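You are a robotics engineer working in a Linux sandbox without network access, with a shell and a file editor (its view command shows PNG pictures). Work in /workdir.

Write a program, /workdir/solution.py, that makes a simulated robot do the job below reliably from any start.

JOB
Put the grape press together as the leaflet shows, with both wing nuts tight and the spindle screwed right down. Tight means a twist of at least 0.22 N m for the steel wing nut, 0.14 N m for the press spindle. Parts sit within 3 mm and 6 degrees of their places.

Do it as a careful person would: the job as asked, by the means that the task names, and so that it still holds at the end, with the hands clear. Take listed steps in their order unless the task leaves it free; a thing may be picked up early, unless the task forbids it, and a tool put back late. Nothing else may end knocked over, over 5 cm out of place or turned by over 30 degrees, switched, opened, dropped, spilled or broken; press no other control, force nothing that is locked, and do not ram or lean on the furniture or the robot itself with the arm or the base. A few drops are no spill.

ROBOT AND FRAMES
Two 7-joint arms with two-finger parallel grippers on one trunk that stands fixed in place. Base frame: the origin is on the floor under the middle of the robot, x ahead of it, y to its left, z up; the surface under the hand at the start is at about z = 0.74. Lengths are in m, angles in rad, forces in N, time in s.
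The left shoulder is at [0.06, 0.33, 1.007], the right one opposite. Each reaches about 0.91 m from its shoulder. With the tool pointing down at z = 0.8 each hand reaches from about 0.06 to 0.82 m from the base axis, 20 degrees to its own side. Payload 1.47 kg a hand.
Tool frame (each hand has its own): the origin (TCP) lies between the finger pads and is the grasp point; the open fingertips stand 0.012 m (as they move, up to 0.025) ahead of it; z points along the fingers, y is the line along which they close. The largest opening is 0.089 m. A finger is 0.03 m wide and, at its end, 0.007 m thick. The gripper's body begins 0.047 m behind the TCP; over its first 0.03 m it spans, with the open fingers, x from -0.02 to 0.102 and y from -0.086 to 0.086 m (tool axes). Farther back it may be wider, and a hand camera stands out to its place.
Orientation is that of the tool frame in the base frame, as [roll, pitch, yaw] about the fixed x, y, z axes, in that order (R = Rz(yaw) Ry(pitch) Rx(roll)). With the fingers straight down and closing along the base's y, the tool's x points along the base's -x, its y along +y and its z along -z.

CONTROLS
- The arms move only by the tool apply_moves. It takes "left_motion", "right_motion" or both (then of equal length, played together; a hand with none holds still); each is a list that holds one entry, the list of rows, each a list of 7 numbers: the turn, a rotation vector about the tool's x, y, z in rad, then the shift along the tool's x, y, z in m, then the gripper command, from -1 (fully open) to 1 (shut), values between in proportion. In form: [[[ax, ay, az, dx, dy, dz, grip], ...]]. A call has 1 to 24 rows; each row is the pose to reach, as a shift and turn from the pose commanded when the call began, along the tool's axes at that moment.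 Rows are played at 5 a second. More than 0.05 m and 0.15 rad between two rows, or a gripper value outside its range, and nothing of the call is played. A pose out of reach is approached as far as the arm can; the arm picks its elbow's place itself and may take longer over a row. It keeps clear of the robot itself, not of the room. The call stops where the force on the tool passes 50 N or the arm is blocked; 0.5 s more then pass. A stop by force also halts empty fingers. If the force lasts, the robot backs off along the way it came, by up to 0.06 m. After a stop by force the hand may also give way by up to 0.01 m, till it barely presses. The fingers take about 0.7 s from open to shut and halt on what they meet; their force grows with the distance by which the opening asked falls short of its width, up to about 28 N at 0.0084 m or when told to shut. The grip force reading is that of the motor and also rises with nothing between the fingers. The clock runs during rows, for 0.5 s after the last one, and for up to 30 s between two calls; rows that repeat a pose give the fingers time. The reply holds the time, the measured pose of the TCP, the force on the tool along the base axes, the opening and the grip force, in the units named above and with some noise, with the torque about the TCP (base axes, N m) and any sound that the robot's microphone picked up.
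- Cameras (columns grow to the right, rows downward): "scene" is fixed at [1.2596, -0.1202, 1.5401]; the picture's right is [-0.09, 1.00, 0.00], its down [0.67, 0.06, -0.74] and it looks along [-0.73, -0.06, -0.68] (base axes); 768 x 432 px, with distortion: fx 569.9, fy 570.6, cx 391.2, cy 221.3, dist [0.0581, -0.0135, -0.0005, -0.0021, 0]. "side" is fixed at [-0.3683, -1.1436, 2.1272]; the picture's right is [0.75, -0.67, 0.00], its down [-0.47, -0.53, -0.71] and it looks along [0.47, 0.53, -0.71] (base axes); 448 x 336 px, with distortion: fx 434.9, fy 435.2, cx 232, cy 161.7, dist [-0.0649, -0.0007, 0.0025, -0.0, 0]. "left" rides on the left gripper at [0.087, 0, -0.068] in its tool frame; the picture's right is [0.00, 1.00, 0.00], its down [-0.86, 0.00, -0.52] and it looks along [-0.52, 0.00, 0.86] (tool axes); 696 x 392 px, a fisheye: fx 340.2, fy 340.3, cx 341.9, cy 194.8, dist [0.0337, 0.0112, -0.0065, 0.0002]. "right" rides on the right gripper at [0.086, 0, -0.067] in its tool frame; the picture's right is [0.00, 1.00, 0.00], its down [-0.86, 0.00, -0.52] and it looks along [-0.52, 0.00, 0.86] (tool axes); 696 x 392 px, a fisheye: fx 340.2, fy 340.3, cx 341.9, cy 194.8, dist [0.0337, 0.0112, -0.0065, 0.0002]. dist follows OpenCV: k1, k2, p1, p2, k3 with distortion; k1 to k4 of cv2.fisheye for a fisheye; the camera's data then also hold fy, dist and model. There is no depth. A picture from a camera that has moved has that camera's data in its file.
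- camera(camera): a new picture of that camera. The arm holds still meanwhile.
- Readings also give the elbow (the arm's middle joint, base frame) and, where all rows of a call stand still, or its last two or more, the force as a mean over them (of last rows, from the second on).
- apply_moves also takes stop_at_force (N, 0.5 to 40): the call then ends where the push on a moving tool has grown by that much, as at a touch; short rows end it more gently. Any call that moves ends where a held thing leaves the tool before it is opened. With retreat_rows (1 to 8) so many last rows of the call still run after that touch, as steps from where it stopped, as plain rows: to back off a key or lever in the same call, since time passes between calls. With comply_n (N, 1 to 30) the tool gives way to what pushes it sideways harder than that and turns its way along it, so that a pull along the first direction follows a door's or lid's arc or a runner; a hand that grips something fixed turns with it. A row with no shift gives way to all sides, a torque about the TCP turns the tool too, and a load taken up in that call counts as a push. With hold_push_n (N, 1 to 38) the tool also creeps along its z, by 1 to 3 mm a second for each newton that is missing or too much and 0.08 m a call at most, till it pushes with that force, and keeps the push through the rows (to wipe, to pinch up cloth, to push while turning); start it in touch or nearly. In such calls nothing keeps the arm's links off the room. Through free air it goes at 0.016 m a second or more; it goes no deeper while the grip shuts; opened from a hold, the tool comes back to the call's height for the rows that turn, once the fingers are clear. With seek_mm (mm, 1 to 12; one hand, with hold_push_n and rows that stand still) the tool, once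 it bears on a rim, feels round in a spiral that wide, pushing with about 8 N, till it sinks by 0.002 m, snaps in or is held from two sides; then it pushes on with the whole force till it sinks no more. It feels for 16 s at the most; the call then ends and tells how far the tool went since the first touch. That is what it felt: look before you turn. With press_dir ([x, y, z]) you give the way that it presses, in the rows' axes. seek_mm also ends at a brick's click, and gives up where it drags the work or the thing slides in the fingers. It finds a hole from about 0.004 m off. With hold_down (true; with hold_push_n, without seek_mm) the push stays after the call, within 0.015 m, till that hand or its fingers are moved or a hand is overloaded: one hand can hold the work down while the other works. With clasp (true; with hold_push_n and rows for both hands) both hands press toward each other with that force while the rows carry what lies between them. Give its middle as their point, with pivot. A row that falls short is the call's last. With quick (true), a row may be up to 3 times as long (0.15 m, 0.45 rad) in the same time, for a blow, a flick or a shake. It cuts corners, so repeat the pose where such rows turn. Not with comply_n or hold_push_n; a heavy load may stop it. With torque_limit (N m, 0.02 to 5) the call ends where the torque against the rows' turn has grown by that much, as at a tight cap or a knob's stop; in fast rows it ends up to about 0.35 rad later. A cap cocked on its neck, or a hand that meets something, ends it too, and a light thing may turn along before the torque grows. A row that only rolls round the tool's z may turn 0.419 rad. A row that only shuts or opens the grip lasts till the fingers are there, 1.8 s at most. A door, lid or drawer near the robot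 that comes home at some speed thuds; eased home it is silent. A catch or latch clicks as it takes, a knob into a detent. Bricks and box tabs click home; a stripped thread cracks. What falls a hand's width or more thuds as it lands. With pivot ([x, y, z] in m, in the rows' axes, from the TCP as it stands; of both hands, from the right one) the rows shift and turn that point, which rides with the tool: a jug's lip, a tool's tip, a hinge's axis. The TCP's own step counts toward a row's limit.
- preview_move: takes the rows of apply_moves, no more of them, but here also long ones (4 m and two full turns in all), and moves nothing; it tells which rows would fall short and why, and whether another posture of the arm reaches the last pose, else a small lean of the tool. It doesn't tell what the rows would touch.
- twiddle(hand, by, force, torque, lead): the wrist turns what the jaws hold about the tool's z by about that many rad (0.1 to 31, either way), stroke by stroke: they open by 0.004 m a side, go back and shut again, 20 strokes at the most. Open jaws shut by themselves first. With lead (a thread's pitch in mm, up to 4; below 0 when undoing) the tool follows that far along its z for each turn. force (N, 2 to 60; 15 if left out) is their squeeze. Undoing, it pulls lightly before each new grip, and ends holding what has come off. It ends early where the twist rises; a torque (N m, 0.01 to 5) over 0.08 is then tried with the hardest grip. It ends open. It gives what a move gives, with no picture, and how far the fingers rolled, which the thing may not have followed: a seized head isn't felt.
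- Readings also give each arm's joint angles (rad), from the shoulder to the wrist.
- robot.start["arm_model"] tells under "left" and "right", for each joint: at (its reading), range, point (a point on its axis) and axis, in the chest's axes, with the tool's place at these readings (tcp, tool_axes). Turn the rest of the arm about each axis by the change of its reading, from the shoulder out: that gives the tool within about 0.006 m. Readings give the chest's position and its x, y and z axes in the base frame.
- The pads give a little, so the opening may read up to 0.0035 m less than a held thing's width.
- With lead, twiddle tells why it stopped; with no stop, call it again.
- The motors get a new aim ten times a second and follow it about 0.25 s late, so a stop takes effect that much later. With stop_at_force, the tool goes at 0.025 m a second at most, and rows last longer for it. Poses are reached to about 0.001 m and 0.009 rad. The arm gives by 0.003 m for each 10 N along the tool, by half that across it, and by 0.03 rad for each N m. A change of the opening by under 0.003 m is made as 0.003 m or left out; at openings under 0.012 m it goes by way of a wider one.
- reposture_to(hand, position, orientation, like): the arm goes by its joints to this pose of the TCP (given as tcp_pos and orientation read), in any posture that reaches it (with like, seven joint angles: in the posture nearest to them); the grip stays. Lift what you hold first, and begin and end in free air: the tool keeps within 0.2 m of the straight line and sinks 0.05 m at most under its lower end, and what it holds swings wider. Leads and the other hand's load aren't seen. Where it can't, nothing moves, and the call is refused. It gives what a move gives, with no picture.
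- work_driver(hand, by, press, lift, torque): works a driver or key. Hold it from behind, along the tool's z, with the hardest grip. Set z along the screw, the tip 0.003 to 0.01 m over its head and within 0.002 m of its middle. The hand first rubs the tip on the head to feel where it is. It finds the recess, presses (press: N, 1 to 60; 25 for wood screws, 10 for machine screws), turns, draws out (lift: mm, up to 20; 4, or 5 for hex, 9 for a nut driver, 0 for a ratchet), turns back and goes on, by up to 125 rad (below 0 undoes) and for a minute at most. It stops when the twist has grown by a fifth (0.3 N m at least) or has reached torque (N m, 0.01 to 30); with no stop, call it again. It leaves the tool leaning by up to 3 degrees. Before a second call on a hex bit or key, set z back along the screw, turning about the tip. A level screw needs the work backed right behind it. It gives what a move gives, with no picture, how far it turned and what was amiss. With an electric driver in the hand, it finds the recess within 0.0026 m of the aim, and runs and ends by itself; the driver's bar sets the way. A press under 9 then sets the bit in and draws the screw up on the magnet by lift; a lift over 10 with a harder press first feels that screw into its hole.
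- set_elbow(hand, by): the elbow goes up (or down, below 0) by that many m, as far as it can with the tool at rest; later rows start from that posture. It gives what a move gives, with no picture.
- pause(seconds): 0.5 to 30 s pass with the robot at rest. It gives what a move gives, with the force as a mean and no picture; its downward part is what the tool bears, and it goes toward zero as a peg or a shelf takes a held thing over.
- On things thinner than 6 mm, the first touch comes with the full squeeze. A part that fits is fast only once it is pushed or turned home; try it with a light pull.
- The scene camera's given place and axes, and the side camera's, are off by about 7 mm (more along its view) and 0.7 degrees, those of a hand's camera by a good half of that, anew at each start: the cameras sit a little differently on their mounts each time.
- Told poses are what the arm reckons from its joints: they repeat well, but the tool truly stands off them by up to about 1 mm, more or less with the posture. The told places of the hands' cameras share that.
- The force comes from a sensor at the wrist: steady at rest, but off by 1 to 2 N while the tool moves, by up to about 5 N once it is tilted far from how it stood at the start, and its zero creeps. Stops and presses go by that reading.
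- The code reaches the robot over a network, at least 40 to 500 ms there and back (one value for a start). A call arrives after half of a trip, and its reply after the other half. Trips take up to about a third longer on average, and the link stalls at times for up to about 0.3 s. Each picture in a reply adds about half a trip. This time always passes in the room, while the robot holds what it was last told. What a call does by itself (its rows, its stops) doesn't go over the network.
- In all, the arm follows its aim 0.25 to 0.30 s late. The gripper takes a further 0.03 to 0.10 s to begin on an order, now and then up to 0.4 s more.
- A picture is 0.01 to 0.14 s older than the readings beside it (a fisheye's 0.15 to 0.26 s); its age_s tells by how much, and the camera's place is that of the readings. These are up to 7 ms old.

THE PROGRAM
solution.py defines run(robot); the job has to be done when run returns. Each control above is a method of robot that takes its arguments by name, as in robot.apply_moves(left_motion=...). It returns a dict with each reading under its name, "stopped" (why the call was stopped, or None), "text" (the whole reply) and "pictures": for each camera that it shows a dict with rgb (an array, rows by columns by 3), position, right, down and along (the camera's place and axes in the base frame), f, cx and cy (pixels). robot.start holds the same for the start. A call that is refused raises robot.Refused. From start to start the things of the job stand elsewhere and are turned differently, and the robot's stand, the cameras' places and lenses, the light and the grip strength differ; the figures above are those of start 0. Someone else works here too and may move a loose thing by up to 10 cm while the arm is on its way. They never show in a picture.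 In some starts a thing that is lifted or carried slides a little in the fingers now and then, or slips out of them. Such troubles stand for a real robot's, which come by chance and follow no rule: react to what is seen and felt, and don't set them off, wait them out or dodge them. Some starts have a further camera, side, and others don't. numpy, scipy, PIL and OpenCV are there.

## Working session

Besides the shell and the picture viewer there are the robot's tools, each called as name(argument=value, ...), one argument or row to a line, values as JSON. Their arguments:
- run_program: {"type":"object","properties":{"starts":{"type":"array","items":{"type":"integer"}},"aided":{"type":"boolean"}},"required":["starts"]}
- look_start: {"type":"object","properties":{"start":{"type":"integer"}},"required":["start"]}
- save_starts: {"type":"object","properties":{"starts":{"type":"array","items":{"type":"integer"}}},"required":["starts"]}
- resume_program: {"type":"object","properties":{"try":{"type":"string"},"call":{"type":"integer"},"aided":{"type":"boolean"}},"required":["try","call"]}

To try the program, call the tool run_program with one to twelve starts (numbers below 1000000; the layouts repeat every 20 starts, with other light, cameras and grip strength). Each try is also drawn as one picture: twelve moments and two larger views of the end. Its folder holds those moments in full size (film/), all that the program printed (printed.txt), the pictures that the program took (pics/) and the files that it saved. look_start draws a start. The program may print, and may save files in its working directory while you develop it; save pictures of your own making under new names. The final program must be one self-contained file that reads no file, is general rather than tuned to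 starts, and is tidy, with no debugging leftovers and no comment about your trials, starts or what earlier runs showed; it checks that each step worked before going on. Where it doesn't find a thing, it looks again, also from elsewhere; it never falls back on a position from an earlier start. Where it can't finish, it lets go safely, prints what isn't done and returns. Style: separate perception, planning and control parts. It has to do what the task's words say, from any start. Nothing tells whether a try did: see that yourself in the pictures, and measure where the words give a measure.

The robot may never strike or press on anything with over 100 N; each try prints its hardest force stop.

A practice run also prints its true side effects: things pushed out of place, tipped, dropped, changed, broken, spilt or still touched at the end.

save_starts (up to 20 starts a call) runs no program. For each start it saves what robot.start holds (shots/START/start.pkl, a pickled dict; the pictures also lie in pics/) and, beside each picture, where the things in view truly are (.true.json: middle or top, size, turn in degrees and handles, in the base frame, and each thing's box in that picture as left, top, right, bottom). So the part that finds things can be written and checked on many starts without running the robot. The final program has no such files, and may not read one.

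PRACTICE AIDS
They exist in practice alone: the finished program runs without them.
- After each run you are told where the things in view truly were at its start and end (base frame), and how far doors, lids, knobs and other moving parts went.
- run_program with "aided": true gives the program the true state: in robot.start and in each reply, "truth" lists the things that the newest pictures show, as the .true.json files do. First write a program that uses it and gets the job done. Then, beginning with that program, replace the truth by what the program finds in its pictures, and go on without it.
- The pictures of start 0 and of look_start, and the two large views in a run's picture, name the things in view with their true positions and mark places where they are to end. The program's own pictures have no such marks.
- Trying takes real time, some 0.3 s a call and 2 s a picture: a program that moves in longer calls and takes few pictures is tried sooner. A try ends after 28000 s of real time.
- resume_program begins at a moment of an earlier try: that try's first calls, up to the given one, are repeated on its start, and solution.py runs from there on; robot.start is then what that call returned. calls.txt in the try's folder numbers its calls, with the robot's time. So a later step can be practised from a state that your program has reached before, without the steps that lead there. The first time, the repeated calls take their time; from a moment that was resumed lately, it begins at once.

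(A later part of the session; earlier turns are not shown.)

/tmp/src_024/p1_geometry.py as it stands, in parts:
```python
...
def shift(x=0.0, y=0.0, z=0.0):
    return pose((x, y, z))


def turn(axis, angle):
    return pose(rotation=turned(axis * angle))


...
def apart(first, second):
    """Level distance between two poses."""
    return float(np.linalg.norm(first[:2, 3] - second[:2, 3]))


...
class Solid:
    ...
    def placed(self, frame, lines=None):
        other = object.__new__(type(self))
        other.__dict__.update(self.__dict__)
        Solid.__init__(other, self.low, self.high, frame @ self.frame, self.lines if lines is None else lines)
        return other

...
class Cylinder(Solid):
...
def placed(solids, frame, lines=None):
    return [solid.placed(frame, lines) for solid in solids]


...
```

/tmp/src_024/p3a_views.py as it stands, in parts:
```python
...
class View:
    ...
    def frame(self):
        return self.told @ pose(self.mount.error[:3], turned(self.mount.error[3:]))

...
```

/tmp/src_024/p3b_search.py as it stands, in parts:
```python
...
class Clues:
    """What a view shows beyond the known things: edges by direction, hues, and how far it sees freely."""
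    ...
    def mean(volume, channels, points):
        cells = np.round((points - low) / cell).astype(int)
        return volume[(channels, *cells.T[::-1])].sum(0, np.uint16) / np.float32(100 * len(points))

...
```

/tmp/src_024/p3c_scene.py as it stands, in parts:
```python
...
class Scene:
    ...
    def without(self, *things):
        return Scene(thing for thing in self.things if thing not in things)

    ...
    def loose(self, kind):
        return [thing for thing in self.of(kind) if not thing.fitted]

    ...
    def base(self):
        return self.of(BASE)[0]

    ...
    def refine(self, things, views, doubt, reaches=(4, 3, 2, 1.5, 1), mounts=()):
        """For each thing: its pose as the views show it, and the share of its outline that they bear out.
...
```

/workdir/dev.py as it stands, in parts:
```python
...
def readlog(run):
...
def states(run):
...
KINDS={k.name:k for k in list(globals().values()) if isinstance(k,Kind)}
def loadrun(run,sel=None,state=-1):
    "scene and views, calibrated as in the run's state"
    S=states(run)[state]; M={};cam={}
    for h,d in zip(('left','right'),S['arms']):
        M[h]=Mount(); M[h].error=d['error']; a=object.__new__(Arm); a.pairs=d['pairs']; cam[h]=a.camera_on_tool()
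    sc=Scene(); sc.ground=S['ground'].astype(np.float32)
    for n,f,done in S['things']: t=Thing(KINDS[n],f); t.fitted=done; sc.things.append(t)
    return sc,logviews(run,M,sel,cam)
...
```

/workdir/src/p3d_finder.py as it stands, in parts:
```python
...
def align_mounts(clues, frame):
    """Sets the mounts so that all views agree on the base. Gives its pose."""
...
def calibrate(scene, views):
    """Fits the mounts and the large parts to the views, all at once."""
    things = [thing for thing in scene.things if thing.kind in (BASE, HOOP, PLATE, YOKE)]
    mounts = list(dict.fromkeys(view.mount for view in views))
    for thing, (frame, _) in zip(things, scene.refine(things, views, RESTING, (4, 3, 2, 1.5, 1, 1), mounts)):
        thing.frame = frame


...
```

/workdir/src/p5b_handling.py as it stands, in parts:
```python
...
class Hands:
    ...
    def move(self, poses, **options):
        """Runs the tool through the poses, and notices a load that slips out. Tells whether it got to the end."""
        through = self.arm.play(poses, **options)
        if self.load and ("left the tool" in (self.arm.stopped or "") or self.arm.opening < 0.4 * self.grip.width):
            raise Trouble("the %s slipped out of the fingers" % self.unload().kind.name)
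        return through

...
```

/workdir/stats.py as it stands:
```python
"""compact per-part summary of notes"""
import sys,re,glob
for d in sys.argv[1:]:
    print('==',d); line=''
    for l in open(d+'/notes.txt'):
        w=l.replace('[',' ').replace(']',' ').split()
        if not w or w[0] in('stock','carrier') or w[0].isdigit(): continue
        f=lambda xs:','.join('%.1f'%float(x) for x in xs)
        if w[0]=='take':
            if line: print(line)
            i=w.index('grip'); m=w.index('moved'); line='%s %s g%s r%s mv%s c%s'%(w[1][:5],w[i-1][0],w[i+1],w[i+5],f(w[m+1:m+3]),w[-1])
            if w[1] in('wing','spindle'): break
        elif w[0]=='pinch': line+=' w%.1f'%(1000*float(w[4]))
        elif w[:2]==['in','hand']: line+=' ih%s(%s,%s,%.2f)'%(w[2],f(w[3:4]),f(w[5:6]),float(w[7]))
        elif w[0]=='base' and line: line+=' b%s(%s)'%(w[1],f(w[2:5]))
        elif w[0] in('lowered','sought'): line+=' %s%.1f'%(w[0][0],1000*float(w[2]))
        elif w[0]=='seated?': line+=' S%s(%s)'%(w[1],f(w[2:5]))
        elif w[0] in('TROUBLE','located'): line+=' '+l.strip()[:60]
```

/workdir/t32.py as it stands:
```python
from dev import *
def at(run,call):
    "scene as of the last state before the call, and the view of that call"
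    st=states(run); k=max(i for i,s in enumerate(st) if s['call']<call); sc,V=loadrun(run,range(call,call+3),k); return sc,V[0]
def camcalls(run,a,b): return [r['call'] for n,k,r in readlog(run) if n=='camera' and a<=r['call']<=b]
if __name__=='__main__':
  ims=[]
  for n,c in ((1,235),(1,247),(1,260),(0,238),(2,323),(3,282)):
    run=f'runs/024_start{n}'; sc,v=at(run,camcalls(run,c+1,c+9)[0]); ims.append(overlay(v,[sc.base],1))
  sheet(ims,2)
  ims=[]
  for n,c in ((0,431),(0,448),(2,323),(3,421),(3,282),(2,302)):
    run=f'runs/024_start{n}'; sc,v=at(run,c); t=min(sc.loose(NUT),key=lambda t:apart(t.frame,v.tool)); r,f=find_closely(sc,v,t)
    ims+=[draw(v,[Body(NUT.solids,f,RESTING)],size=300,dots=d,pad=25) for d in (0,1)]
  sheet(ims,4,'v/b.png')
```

View /workdir/v/a.png

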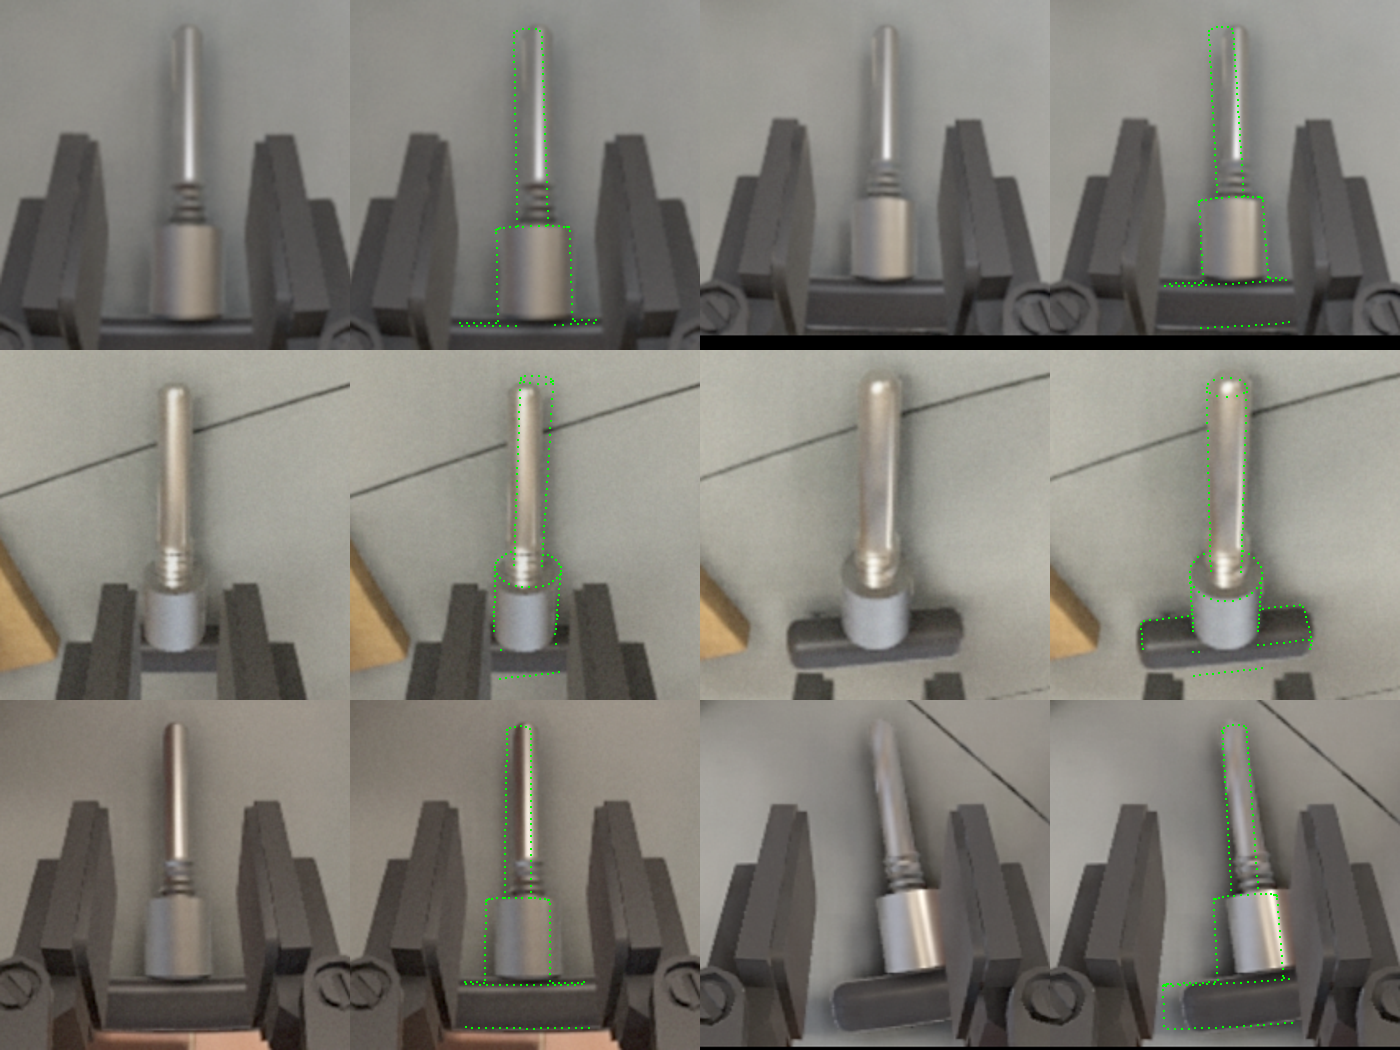

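```bash
cd /workdir && for n in 13 15; do echo == $n; awk '/located spindle/{exit} 1' runs/025_start$n/notes.txt | grep -B7 -A7 TROUBLE | cut -c1-175; done; grep -c re-park runs/025*/notes.txt; grep -h "went since" runs/025_start*/notes.txt | wc -l;  grep -h "^base" runs/025*/notes.txt | cut -c1-40
```

```text
== 13
  take stave right grip 0 cost 0.8 rating 0.56 moved [0. 0. 0.] t 516.0 j3 0.1 call 199
    pinch gap -0.0005 width 0.0101 [-0.29 -0.49  0.01]
    in hand 0.89 [1.756 0.037 0.137] [-0.     0.018  0.017]
    base 0.77 [ 1.508 -0.536  1.828]
  [205] apply_moves stopped in row 19 (right hand): the force on the tool changed by as mu 
    lowered gap 0.0024 [-0.4 -0.7  0.3]
    seated? 0.45 [-0.124 -0.037  4.115] [ 0.005 -0.001  0.011]
TROUBLE the stave is not seen in its place call 208
  carrier base 0.33 [-1.151  0.537  0.   ]
  located stave 0.63 [ 0.52  -0.066  0.774] up [ 0.003 -0.     1.   ] was [ 0.521 -0.067  0.773] t 557.5
    seated? 0.63 [0.441 0.387 3.679] [-0.    -0.002  0.022]
  take hoop left grip 0 cost 0.8 rating 0.62 moved [0.278 0.485 0.   ] t 578.5 j3 0.4 call 220
    pinch gap 0.0002 width 0.0160 [-0.27  0.36  0.43]
    in hand 0.83 [-0.103 -0.004 -0.243] [ 0.002 -0.005 -0.001]
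    base 0.80 [-1.55  -0.52  -0.695]
--
    lowered gap 0.0619 [-0.5 -0.6 -0.6]
  [252] apply_moves stopped in row 2 (right hand): it sank and bears again, or is held fro {'the right tool went since the first touch': [-0.0017, -0.0004, -0.06]}
    sought gap 0.0019 [-1.25 -0.53  0.69]
    seated? 0.75 [-1.177  0.014  1.704] [-0.002  0.003 -0.057]
  take yoke left grip 0 cost 0.2 rating 0.73 moved [ 0.023  0.441 -0.   ] t 674.1 j3 0.6 call 259
    pinch gap 0.0010 width 0.0340 [0.05 0.08 0.05]
  [263] apply_moves stopped in row 1 (left hand): the held thing left the tool; the comman 
TROUBLE the yoke slipped out of the fingers call 263
    re-park right [-0.579 -0.094  1.278  2.222  0.11   0.951  2.03 ]
  located yoke 0.60 [ 0.404 -0.045  0.744] up [-0.002  0.028  1.   ] was [ 0.397 -0.044  0.769] t 711.9
  take yoke left grip 0 cost 0.3 rating 0.64 moved [-1.17  -1.678 -0.   ] t 736.2 j3 0.7 call 279
    pinch gap -0.0001 width 0.0344 [0.52 0.47 0.47]
    in hand 0.74 [-1.152 -0.009  2.734] [-0.    -0.008  0.003]
    base 0.74 [-0.97   0.993 -0.574]
  [285] apply_moves stopped in row 10 (left hand): the force on the tool changed by as muc 
--
      twist 0.62 j7 1.08 w 0.0047
    seated? 0.60 [ 0.273 -0.096  4.929] [0.001 0.002 2.474]
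    seated? 0.55 [0.458 0.369 5.119] [-0.     0.     2.478]
  [580] apply_moves stopped in row 3 (right hand): the torque grew by the amount asked; th 
    stroke 0 h 0.0051 w 0.0000 [ 0.2 -0.1  3.1] [-0.02  0.01  0.  ] j7 -1.98 False
      twist 0.00 j7 -1.86 w 0.0000
  [582] apply_moves stopped in row 3 (right hand): the held thing left the tool; the comma 
TROUBLE the wrist does not turn on call 582
  carrier base 0.45 [0.712 0.173 0.   ]
  located wing nut 0.47 [ 0.576 -0.157  0.901] up [-0.016  0.016  1.   ] was [ 0.575 -0.157  0.901] t 1335.7
    seated? 0.47 [-0.503  0.021  4.683] [-0.001  0.003  2.42 ]
    seated? 0.60 [ 0.003 -0.111  3.676] [-0.     0.002  2.422]
  [596] apply_moves stopped in row 3 (right hand): the torque grew by the amount asked; th 
    stroke 0 h 0.0037 w 0.0040 [ 0.8 -0.5  0.1] [-0.09 -0.05 -0.03] j7 -1.96 False
      twist 0.70 j7 -1.86 w 0.0068
== 15
  take hoop left grip 0 cost 1.5 rating 0.72 moved [-0.285  0.165  0.   ] t 576.2 j3 0.3 call 222
    pinch gap -0.0005 width 0.0161 [ 0.18 -0.43 -0.06]
    in hand 0.88 [-0.776  0.011 -1.002] [ 0.005 -0.007 -0.009]
    base 0.83 [ 0.053  0.212 -0.128]
    lowered gap 0.0003 [-0.1 -0.3 -3. ]
    seated? 0.76 [-0.11  -0.271 -0.668] [-0.003  0.002  0.   ]
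  take collar right grip 1 cost 0.8 rating 0.00 moved [-8.411 -2.542 -0.   ] t 605.2 j3 0.2 call 235
TROUBLE the collar is not where it was call 235
  carrier rack 0.59 [ -2.358 -11.78    0.   ]
  located collar 0.67 [ 0.619 -0.367  0.74 ] up [-0. -0.  1.] was [ 0.657 -0.321  0.74 ] t 623.3
  take collar right grip 2 cost 1.0 rating 0.75 moved [-0.739  0.477  0.   ] t 631.6 j3 0.2 call 244
    pinch gap 0.0000 width 0.0216 [-0.06  0.06  0.01]
    in hand 0.99 [-0.093  0.015  0.065] [-0.    -0.006  0.002]
    base 0.88 [ 0.403 -0.13  -0.156]
    lowered gap 0.0017 [-0.1  0.   2.4]
runs/025_start12/notes.txt:1
runs/025_start13/notes.txt:3
runs/025_start14/notes.txt:1
runs/025_start15/notes.txt:2
19
base [ 0.524 -0.05   0.74 ] 0.0007 [arra
base [ 0.574 -0.051  0.74 ] -0.0023 [arr
base [ 0.626 -0.2    0.74 ] 0.0007 [arra
base [ 0.675 -0.099  0.74 ] -0.0003 [arr
```

```bash
cd /workdir && python3 stats.py runs/025_start13 | cut -c1-200; awk '/take yoke/{f=1} f' runs/025_start13/notes.txt | awk '/located spindle/{exit} 1' | awk '/stroke ([2-9]) .*True/{next}1' | cut -c1-150 | sed -n '14,90p'
```

```text
== runs/025_start13
plate l g0 r0.72 mv-0.1,-0.5 c60 w23.6 ih0.90(0.6,-2.3,-0.01) b0.85(-0.0,0.2,-0.2) l3.6 S0.77(0.2,-0.3,2.7)
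stave l g0 r0.70 mv0.0,0.0 c71 w10.1 ih0.94(0.6,-0.9,0.01) b0.84(-0.3,-0.1,-0.8) l3.4 S0.50(-0.7,-0.2,0.7)
stave l g0 r0.58 mv0.0,0.0 c82 w10.1 ih0.96(1.3,0.7,0.01) b0.81(0.1,-0.4,-0.3) l4.4 S0.55(-0.3,-0.0,0.9)
stave r g0 r0.42 mv0.0,0.0 c96 w10.1 ih0.98(-1.0,-1.1,-0.00) b0.84(2.2,-0.6,1.7) l15.6 s0.4 S0.55(0.1,-1.5,2.4)
stave r g2 r0.73 mv0.0,0.0 c108 w10.1 ih0.86(-0.1,-1.2,0.01) b0.86(-0.1,0.6,2.5) l17.1 s-1.1 S0.62(0.0,-0.2,2.9)
stave r g0 r0.37 mv0.0,0.0 c120 w10.1 ih0.92(0.4,-0.3,0.00) b0.83(-0.5,-0.3,1.7) l-0.5 S0.72(0.2,-0.5,2.3)
stave r g2 r0.55 mv0.0,0.0 c131 w10.1 ih0.97(-1.0,-1.2,-0.01) b0.86(-0.1,0.0,2.0) l17.2 s0.9 S0.66(0.1,0.1,1.9)
stave r g1 r0.49 mv0.0,0.0 c143 w10.1 ih0.95(-0.1,-1.0,-0.01) b0.83(0.1,0.3,2.0) l-0.4 S0.47(-0.2,-0.3,3.7)
stave r g0 r0.39 mv0.0,0.0 c154 w10.1 ih0.95(-1.4,0.4,-0.02) b0.84(0.6,-0.2,2.1) l15.4 s-1.5 S0.53(-0.2,-0.2,3.9)
stave r g1 r0.42 mv0.0,0.0 c166 w10.1 ih0.98(0.1,-1.3,-0.00) b0.85(-1.2,0.7,1.2) l0.7 S0.52(0.1,0.7,2.7)
stave r g0 r0.39 mv0.0,0.0 c177 w10.1 ih0.97(-0.9,-1.8,-0.00) b0.83(1.4,-0.5,2.1) l0.3 S0.54(-0.4,-0.1,2.9)
stave r g0 r0.54 mv0.0,0.0 c188 w10.1 ih0.96(0.4,-1.0,0.00) b0.81(-1.2,1.0,1.3) l0.6 S0.62(0.2,0.0,2.8)
stave r g0 r0.56 mv0.0,0.0 c199 w10.1 ih0.89(1.8,0.1,0.02) b0.77(1.5,-0.5,1.8) l2.4 S0.45(-0.1,-0.0,4.1) TROUBLE the stave is not seen in its place call 208 located stave 0.63 [ 0.52  -0.066  0.774] u
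hoop l g0 r0.62 mv0.3,0.5 c220 w16.0 ih0.83(-0.1,-0.2,-0.01) b0.80(-1.6,-0.5,-0.7) l0.2 S0.72(-0.4,-0.2,0.1)
colla r g0 r0.72 mv-2.1,0.5 c233 w21.3 ih0.89(0.5,-1.9,0.01) b0.72(1.8,-0.9,0.8) l62.4 s1.9 S0.61(0.9,-0.1,2.7)
colla r g0 r0.73 mv-2.4,2.4 c245 w22.0 ih0.86(0.4,-1.2,-0.00) b0.80(-0.8,0.2,1.2) l61.9 s1.9 S0.75(-1.2,0.0,1.7)
yoke l g0 r0.73 mv0.0,0.4 c259 w34.0 TROUBLE the yoke slipped out of the fingers call 263 located yoke 0.60 [ 0.404 -0.045  0.744] up [-0.002  0.028  
yoke l g0 r0.64 mv-1.2,-1.7 c279 w34.4 ih0.74(-1.2,2.7,-0.01) b0.74(-1.0,1.0,-0.6) l18.9 s3.4 S0.63(-0.0,-1.2,-0.7) located wing nut 0.47 [ 0.75  -0.286  0.754] up [0.003 1.   
  [287] apply_moves stopped in row 4 (left hand): the force on the tool changed by as much 
    sought gap 0.0034 [ 0.1  0.1 -4.1]
    seated? 0.63 [-0.041 -1.239 -0.661] [-0.002 -0.002 -0.003]
  located wing nut 0.47 [ 0.75  -0.286  0.754] up [0.003 1.    0.01 ] was [ 0.749 -0.287  0.749] t 784.2
  take wing nut right grip 4 cost 5.4 rating 0.62 moved [ 0.328 -2.112 -0.   ] t 796.7 j3 1.0 call 300
    pinch gap -0.0004 width 0.0481 [ 0.04 -1.17  0.71]
    in hand 0.69 [-0.273 -0.03   0.74 ] [-0.     0.002 -0.006]
  [307] apply_moves stopped in row 6 (right hand): the force on the tool changed by as muc 
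    set down gap 0.0051 [-0.6  0.   1.7]
    re-park right [-1.208 -0.585  2.162  2.072  0.026  0.834 -1.349]
  take wing nut right grip 0 cost 0.0 rating 0.57 moved [-0.517 -3.097  0.   ] t 828.7 j3 0.7 call 313
    pinch gap 0.0007 width 0.0040 [-0.6  -0.42  0.22]
    in hand 0.90 [-0.064  0.005 -0.394] [-0.    -0.     0.007]
    base 0.67 [ 1.154 -0.321 -0.083]
  [319] apply_moves stopped in row 8 (right hand): the force on the tool changed by as muc 
    lowered gap 0.0020 [-0.8 -0.3  0.6]
    seated? 0.60 [ 0.176 -0.232  9.635] [0.002 0.001 0.014]
    seated? 0.64 [0.045 0.053 7.921] [0.    0.001 0.014]
    stroke 0 h 0.0079 w 0.0040 [-2.   3.9  0.8] [0.01 0.03 0.04] j7 1.14 True
    stroke 1 h 0.0075 w 0.0040 [-2.1  3.9  1.1] [-0.05  0.1   0.03] j7 1.10 True
    stroke 10 h 0.0019 w 0.0040 [ 0.4 -0.3  0.2] [-0.01  0.    0.01] j7 1.09 True
    stroke 11 h 0.0013 w 0.0040 [ 0.   0.  -0.3] [ 0.   -0.02  0.  ] j7 1.09 True
  [412] apply_moves stopped in row 13 (left hand): the torque grew by the amount asked; th 
    stroke 12 h 0.0007 w 0.0040 [0.2 0.  0.4] [-0.02  0.   -0.08] j7 -0.56 False
      twist 0.12 j7 -0.45 w 0.0040
      twist 0.13 j7 -0.34 w 0.0040
      twist 0.23 j7 -0.23 w 0.0044
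      twist 0.30 j7 -0.17 w 0.0044
      twist 0.32 j7 -0.15 w 0.0044
      twist 0.41 j7 -0.12 w 0.0044
    seated? 0.55 [ 0.255 -0.094  0.748] [-0.001 -0.004  2.601]
  located wing nut 0.51 [ 0.617 -0.337  0.754] up [-0.004 -1.     0.015] was [ 0.616 -0.337  0.749] t 1039.5
  take wing nut right grip 6 cost 9.9 rating 0.49 moved [ 0.38  -0.309 -0.   ] t 1051.4 j3 0.6 call 431
    pinch gap -0.0002 width 0.0481 [-0.54 -0.69  0.42]
    in hand 0.93 [-0.896 -0.094  1.834] [ 0.     0.024 -0.006]
  [437] apply_moves stopped in row 7 (right hand): the force on the tool changed by as muc 
    set down gap 0.0045 [-0.5 -0.7  0.7]
  take wing nut right grip 4 cost 5.6 rating 0.71 moved [ 1.834  1.202 -0.   ] t 1074.3 j3 -0.3 call 441
    pinch gap -0.0004 width 0.0471 [0.66 0.69 3.84]
    in hand 0.81 [-0.089 -0.005  0.847] [0.    0.007 0.001]
  [447] apply_moves stopped in row 8 (right hand): the force on the tool changed by as muc 
    set down gap 0.0043 [-0.5 -1.3  0.9]
  take wing nut right grip 0 cost 0.0 rating 0.56 moved [-2.946 -3.502  0.   ] t 1096.5 j3 0.4 call 451
    pinch gap -0.0001 width 0.0040 [-0.57 -0.73  0.34]
    in hand 0.95 [-0.431  0.008 -0.81 ] [-0.    -0.005  0.015]
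    base 0.80 [-0.264 -0.194  1.084]
  [457] apply_moves stopped in row 7 (right hand): the force on the tool changed by as muc 
    lowered gap 0.0085 [-0.8 -0.6  0.5]
  [458] apply_moves stopped in row 2 (right hand): it sank and bears again, or is held fro {'the right tool went since the first touch': [-0.0027, 0.0
    sought gap -0.0001 [-1.42 -1.57  3.46]
    seated? 0.56 [-0.225  0.186 10.351] [0.002 0.    0.014]
    seated? 0.56 [-0.139  0.188 11.012] [0.001 0.001 0.011]
    stroke 0 h 0.0110 w 0.0040 [-0.1  0.2  0.3] [ 0.   -0.06  0.02] j7 1.23 True
    stroke 1 h 0.0108 w 0.0040 [2.7 1.4 0. ] [-0.1  -0.29  0.03] j7 1.14 True
    stroke 10 h 0.0052 w 0.0040 [-0.7 -0.5  2.4] [-0.12 -0.18  0.03] j7 1.13 True
    stroke 11 h 0.0046 w 0.0040 [-0.1  0.   0. ] [ 0.01 -0.06  0.01] j7 1.11 True
  [549] apply_moves stopped in row 8 (right hand): the torque grew by the amount asked; th 
    stroke 12 h 0.0040 w 0.0040 [-0.5  0.3  0.2] [ 0.01  0.   -0.13] j7 0.60 False
      twist 0.15 j7 0.71 w 0.0040
      twist 0.26 j7 0.81 w 0.0040
      twist 0.26 j7 0.86 w 0.0044
      twist 0.32 j7 0.89 w 0.0044
    seated? 0.57 [0.205 0.153 4.005] [ 0.    -0.002  2.653]
    seated? 0.58 [0.158 0.177 3.901] [0.002 0.001 2.658]
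  [561] apply_moves stopped in row 3 (right hand): the torque grew by the amount asked; th 
    stroke 0 h 0.0039 w 0.0040 [-1.2  0.7  1.6] [ 0.07  0.11 -0.19] j7 0.90 False
      twist 0.56 j7 1.00 w 0.0044
    seated? 0.59 [0.437 0.288 4.448] [ 0.001 -0.001  2.551]
    seated? 0.60 [0.336 0.288 4.603] [0.001 0.    2.548]
  [570] apply_moves stopped in row 3 (right hand): the torque grew by the amount asked; th 
    stroke 0 h 0.0046 w 0.0044 [-0.3  1.6  0.2] [-0.17 -0.21 -0.33] j7 0.99 False
      twist 0.62 j7 1.08 w 0.0047
    seated? 0.60 [ 0.273 -0.096  4.929] [0.001 0.002 2.474]
    seated? 0.55 [0.458 0.369 5.119] [-0.     0.     2.478]
  [580] apply_moves stopped in row 3 (right hand): the torque grew by the amount asked; th 
    stroke 0 h 0.0051 w 0.0000 [ 0.2 -0.1  3.1] [-0.02  0.01  0.  ] j7 -1.98 False
      twist 0.00 j7 -1.86 w 0.0000
```

```bash
cd /workdir && cat > t40.py <<'EOF'
from t32 import *
for run in sys.argv[1:]:
    st=states(run); c0=st[0]['call']; sc,V=loadrun(run,range(1,c0+1),0); M={v.side:v.mount for v in V}
    def show(w): print(w,sc.base.frame[:3,3],' '.join('%s %s'%(h,(1000*M[h].error).round(1)) for h in ('left','right')),flush=True)
    show(run[-12:])
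    close=V[-6:]
    for v in V[::3]+close:
        f,s=sc.refine([sc.base],[v],(.003,.003,.003,0,0,.01),(3,2,1.5,1))[0]
        if s>0: print('   ',v.side,v.call,'d %.2f'%np.linalg.norm(v.eye-sc.base.middle),'%.2f'%s,(1000*(f-sc.base.frame)[:3,3]).round(1))
    for i in range(3): calibrate(sc,V); show('again')
    calibrate(sc,close); show('close only')
EOF
python3 t40.py runs/025_start13 runs/024_start1
```

```text
/025_start13 [ 0.5743 -0.0512  0.74  ] left [-2.9  1.5  3.3  0.6  3.8  1.1] right [-1.7  2.   0.4  4.3  5.  -3.7]
    left 4 d 0.66 0.63 [-0.4 -6.6 -5.4]
    left 10 d 0.34 0.81 [-0.2  0.3 -0.4]
    right 26 d 0.68 0.77 [-1.2 16.  -7.6]
    right 32 d 0.35 0.79 [ 1.2 -0.5  1.4]
    right 45 d 0.21 0.64 [ 0.2  1.6 -0.7]
    left 54 d 0.20 0.82 [-0.   0.2 -0.6]
    right 45 d 0.21 0.64 [ 0.2  1.6 -0.7]
    right 47 d 0.21 0.86 [ 1.5 -0.7  2.1]
    right 49 d 0.20 0.55 [ 1.1 -0.4 -2.6]
    left 54 d 0.20 0.82 [-0.   0.2 -0.6]
    left 56 d 0.21 0.84 [-0.2  0.1 -0.4]
    left 58 d 0.20 0.81 [-0.1  0.  -0.1]
again [ 0.5744 -0.0512  0.74  ] left [-2.9  1.5  3.3  0.6  3.8  1.1] right [-2.1  1.9  0.5  4.2  5.5 -3.7]
again [ 0.5744 -0.0512  0.74  ] left [-2.9  1.5  3.3  0.6  3.8  1.1] right [-2.2  1.9  0.5  4.2  5.7 -3.7]
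again [ 0.5744 -0.0512  0.74  ] left [-2.9  1.5  3.3  0.6  3.8  1.1] right [-2.2  1.9  0.5  4.2  5.7 -3.7]
close only [ 0.5743 -0.0512  0.74  ] left [-2.4  1.   2.8 -1.9  0.8  6.2] right [-0.   2.5 -0.3  8.  -1.4 -4.8]
s/024_start1 [ 0.6739 -0.0984  0.74  ] left [ 5.4  8.   4.4 -0.2 -3.1 -7.6] right [-5.5  3.5  1.5  3.9  8.2  8.2]
    left 4 d 0.71 0.67 [ 1.7 -1.5 -3.2]
    left 10 d 0.31 0.86 [ 0.2 -1.  -1.6]
    right 23 d 0.64 0.77 [ 1.2  0.3 -0.4]
    right 29 d 0.30 0.83 [-0.1  0.4 -0.5]
    right 42 d 0.20 0.85 [-0.4  0.5  0.2]
    left 52 d 0.20 0.87 [ 1.4 -1.2 -1. ]
    right 42 d 0.20 0.85 [-0.4  0.5  0.2]
    right 44 d 0.21 0.84 [-0.4  0.  -0.4]
    right 46 d 0.20 0.85 [-0.1  0.  -0.2]
    left 52 d 0.20 0.87 [ 1.4 -1.2 -1. ]
    left 54 d 0.22 0.83 [ 0.2 -0.4 -1.4]
    left 56 d 0.20 0.85 [ 0.5 -2.  -1.6]
again [ 0.6739 -0.0985  0.74  ] left [ 5.4  8.   4.3 -0.2 -3.2 -7.6] right [-5.5  3.6  1.5  4.   8.2  8.3]
again [ 0.6739 -0.0985  0.74  ] left [ 5.4  8.   4.3 -0.2 -3.2 -7.6] right [-5.5  3.6  1.5  4.   8.2  8.3]
again [ 0.6739 -0.0985  0.74  ] left [ 5.4  8.   4.3 -0.2 -3.2 -7.6] right [-5.5  3.6  1.5  4.   8.2  8.3]
close only [ 0.6737 -0.0984  0.74  ] left [ 7.   8.7  2.9 -0.1 -9.4 -3.4] right [-2.8  3.   1.2  2.6 -3.7 11.6]
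```

```bash
cd /workdir && cat > t41.py <<'EOF'
from t32 import *
def tests(run,M):
    st=states(run); L=readlog(run); cams=[r['call'] for nm,k,r in L if nm=='camera']
    takes=[(l.split()[1],int(l.split()[-1])) for l in open(run+'/notes.txt') if l.startswith('  take') and l.split()[1] in('stave','plate')]; out=[]
    for name,c in takes[:12]:
        c2=[x for x in cams if x>c][0]; sc,v=at(run,c2)
        if apart(v.tool,sc.base.frame)>.1: continue
        kind=KINDS[name]; t=min(sc.loose(kind),key=lambda t:apart(t.frame,at(run,c)[1].tool) if 0 else 0); v.mount=M[v.side]
        v.screens+=placed([Cylinder(.05 if name=='plate' else .02,0,.09)],v.tool@turn(X,math.pi)@shift(z=-.1)); out.append((sc,v))
    return out
def evaluate(w,T,base,M):
    s=w+' %s'%(1000*(base[:2,3]-np.round(base[:2,3]/.025)*.025)).round(1)
    for h in ('left','right'):
        D=[]
        for sc,v in T:
            if v.side==h:
                sc.move(sc.base,base); f,su=sc.refine([sc.base],[v],(.003,.003,.003,0,0,.01),(4,3,2,1.5,1))[0]; D.append(np.r_[1000*(f-base)[:3,3],su])
        if D: D=np.array(D); s+=' | %s n%d mean %s sd %s %s'%(h[0],len(D),D.mean(0).round(1)[:3],D.std(0).round(1)[:3],(1000*M[h].error).round(1))
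    print(s,flush=True)
def newcal(sc,V,sep=True):
    others=sc.without(sc.base); 
    for m in dict.fromkeys(v.mount for v in V):
        own=[v for v in V if v.mount is m]
        sc.base.frame=align_mounts([Clues(v) for v in own],sc.base.frame); calibrate(sc,own)
if __name__=='__main__':
  for run in sys.argv[1:]:
    st=states(run); c0=st[0]['call']; sc,V=loadrun(run,range(1,c0+1),0); M={v.side:v.mount for v in V}; T=tests(run,M); print(run)
    evaluate(' old',T,sc.base.frame,M); t0=time.time()
    newcal(sc,V); evaluate(' new',T,sc.base.frame,M)
EOF
(python3 t41.py runs/025_start1[2345] > /tmp/o1 2>&1 &); python3 t41.py runs/024_start[0123]; sleep 10; cat /tmp/o1
```

```text
runs/024_start0
 old [ 0.3 -0.4] | l n1 mean [-0.1 -0.   0.1] sd [0. 0. 0.] [-0.5  4.3 -4.1  1.4 11.1 -7.6] | r n11 mean [ 0.1 -0.1 -0. ] sd [0.1 0.1 0.2] [ -1.1   3.2 -10.5   2.3  -4.9  -0.5]
 new [ 0.4 -0.6] | l n1 mean [-0.2  0.2  0. ] sd [0. 0. 0.] [-0.5  4.4 -4.1  1.6 10.9 -7.4] | r n11 mean [ 0.1  0.1 -0. ] sd [0.1 0.1 0.2] [ -1.    3.2 -10.5   2.3  -5.   -0.5]
runs/024_start1
 old [-1.1  1.6] | l n2 mean [ 0.2 -0.6 -1.5] sd [0.  0.1 0.1] [ 5.4  8.   4.4 -0.2 -3.1 -7.6] | r n10 mean [-0.2  0.  -0.4] sd [0.2 0.2 0.4] [-5.5  3.5  1.5  3.9  8.2  8.2]
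 new [-1.4  2. ] | l n2 mean [ 0.8 -1.5 -0.4] sd [0.1 0.1 0.1] [ 5.8  7.9  3.2 -0.2 -3.8 -7. ] | r n10 mean [ 0.1 -0.3 -0.3] sd [0.2 0.2 0.3] [-5.3  3.3  1.3  3.2  7.4  5.6]
runs/024_start2
 old [-0.1  0.3] | r n12 mean [-0.4  0.   0. ] sd [0.2 0.2 0.2] [-3.2  1.8 -5.9  1.3  1.2  3.4]
 new [-0.5  0.3] | r n12 mean [-0.1  0.   0. ] sd [0.1 0.2 0.2] [-3.2  1.8 -5.9  1.   1.6  1.8]
runs/024_start3
 old [-0.4 -0.8] | r n12 mean [-0.2 -0.1 -0.3] sd [0.2 0.2 0.3] [ 0.9  3.6  2.6 -1.2  0.7  3.5]
 new [-0.5 -0.9] | r n12 mean [-0.  -0.  -0.2] sd [0.2 0.2 0.3] [ 0.9  3.6  2.5 -1.3  0.9  2.9]
runs/025_start12
 old [-0.9  0.5] | l n4 mean [-0.  -0.4 -0.4] sd [0.1 0.1 0.1] [ 0.3 -6.2  2.3  4.  -0.7 -4. ] | r n8 mean [-0.1  0.1 -0.4] sd [0.1 0.1 0.2] [ -1.9  -0.7  -6.6  -0.1   6.2 -10.2]
 new [-1.   0.8] | l n4 mean [ 0.3 -0.9 -0.3] sd [0.1 0.1 0.1] [ 0.2 -6.4  2.   3.9 -0.  -4. ] | r n8 mean [ 0.1 -0.1 -0.1] sd [0.2 0.1 0.2] [ -1.7  -0.8  -7.   -0.8   5.5 -10.5]
runs/025_start13
 old [-0.7 -1.2] | l n3 mean [-0.2  0.  -0.5] sd [0.2 0.2 0.3] [-2.9  1.5  3.3  0.6  3.8  1.1] | r n9 mean [ 1.5 -0.3  1.5] sd [0.4 0.5 1.6] [-1.7  2.   0.4  4.3  5.  -3.7]
 new [ 1.2 -1.2] | l n3 mean [-2.1 -0.  -0.5] sd [0.2 0.2 0.2] [-2.9  1.5  3.3  0.6  4.   1.3] | r n9 mean [0.2 0.1 0.3] sd [0.1 0.2 0.2] [-1.2 -1.1  1.6 -1.   1.2 -1.9]
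runs/025_start14
 old [0.5 0.5] | r n12 mean [-0.2  0.1  0.1] sd [0.1 0.1 0.2] [-1.8  3.5  6.4  0.5  3.6  2.2]
 new [0.5 0.5] | r n12 mean [-0.1  0.   0.1] sd [0.1 0.1 0.2] [-1.7  3.4  6.3  0.1  3.4  1.8]
runs/025_start15
 old [-0.3  0.6] | l n1 mean [-0.4 -0.4 -0.4] sd [0. 0. 0.] [ 0.5  0.6  7.3 -2.8 -2.4  3.2] | r n11 mean [ 0.1  0.  -0.2] sd [0.2 0.1 0.2] [ 2.3  2.3  3.3 -1.7  2.1  5.7]
 new [-0.1  0.6] | l n1 mean [-0.5 -0.5 -0.4] sd [0. 0. 0.] [ 0.4  0.5  7.3 -2.9 -2.4  3.8] | r n11 mean [-0.   0.  -0.1] sd [0.2 0.1 0.2] [ 2.4  2.3  3.2 -1.8  1.7  5.5]
```

```bash
cd /workdir; ls; wc -l src/*
```

```text
ba.py
build.py
dev.py
devtail.py
dry.py
e1.py
e2.py
e3.py
e4.py
e5.py
e6.py
e7.py
e8.py
explore_lib.py
fake.py
jt.py
last.sh
lib.py
pics
r6.py
runs
s0.py
shots
solution.py
src
start0
stats.py
t1.py
t10.py
t11.py
t12.py
t13.py
t14.py
t15.py
t16.py
t17.py
t18.py
t19.py
t2.py
t20.py
t21.py
t22.py
t23.py
t24.py
t25.py
t26.py
t27.py
t28.py
t29.py
t3.py
t30.py
t31.py
t32.py
t33.py
t34.py
t35.py
t36.py
t37.py
t38.py
t39.py
t4.py
t40.py
t41.py
t5.py
t6.py
t7.py
t8.py
t9.py
v
    12 src/p0_head.py
   231 src/p1_geometry.py
   275 src/p2_models.py
   150 src/p3a_views.py
   160 src/p3b_search.py
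    91 src/p3c_scene.py
   230 src/p3d_finder.py
    93 src/p4a_kinematics.py
   291 src/p4b_planner.py
    78 src/p5a_arm.py
   254 src/p5b_handling.py
   168 src/p6_job.py
  2033 total
```

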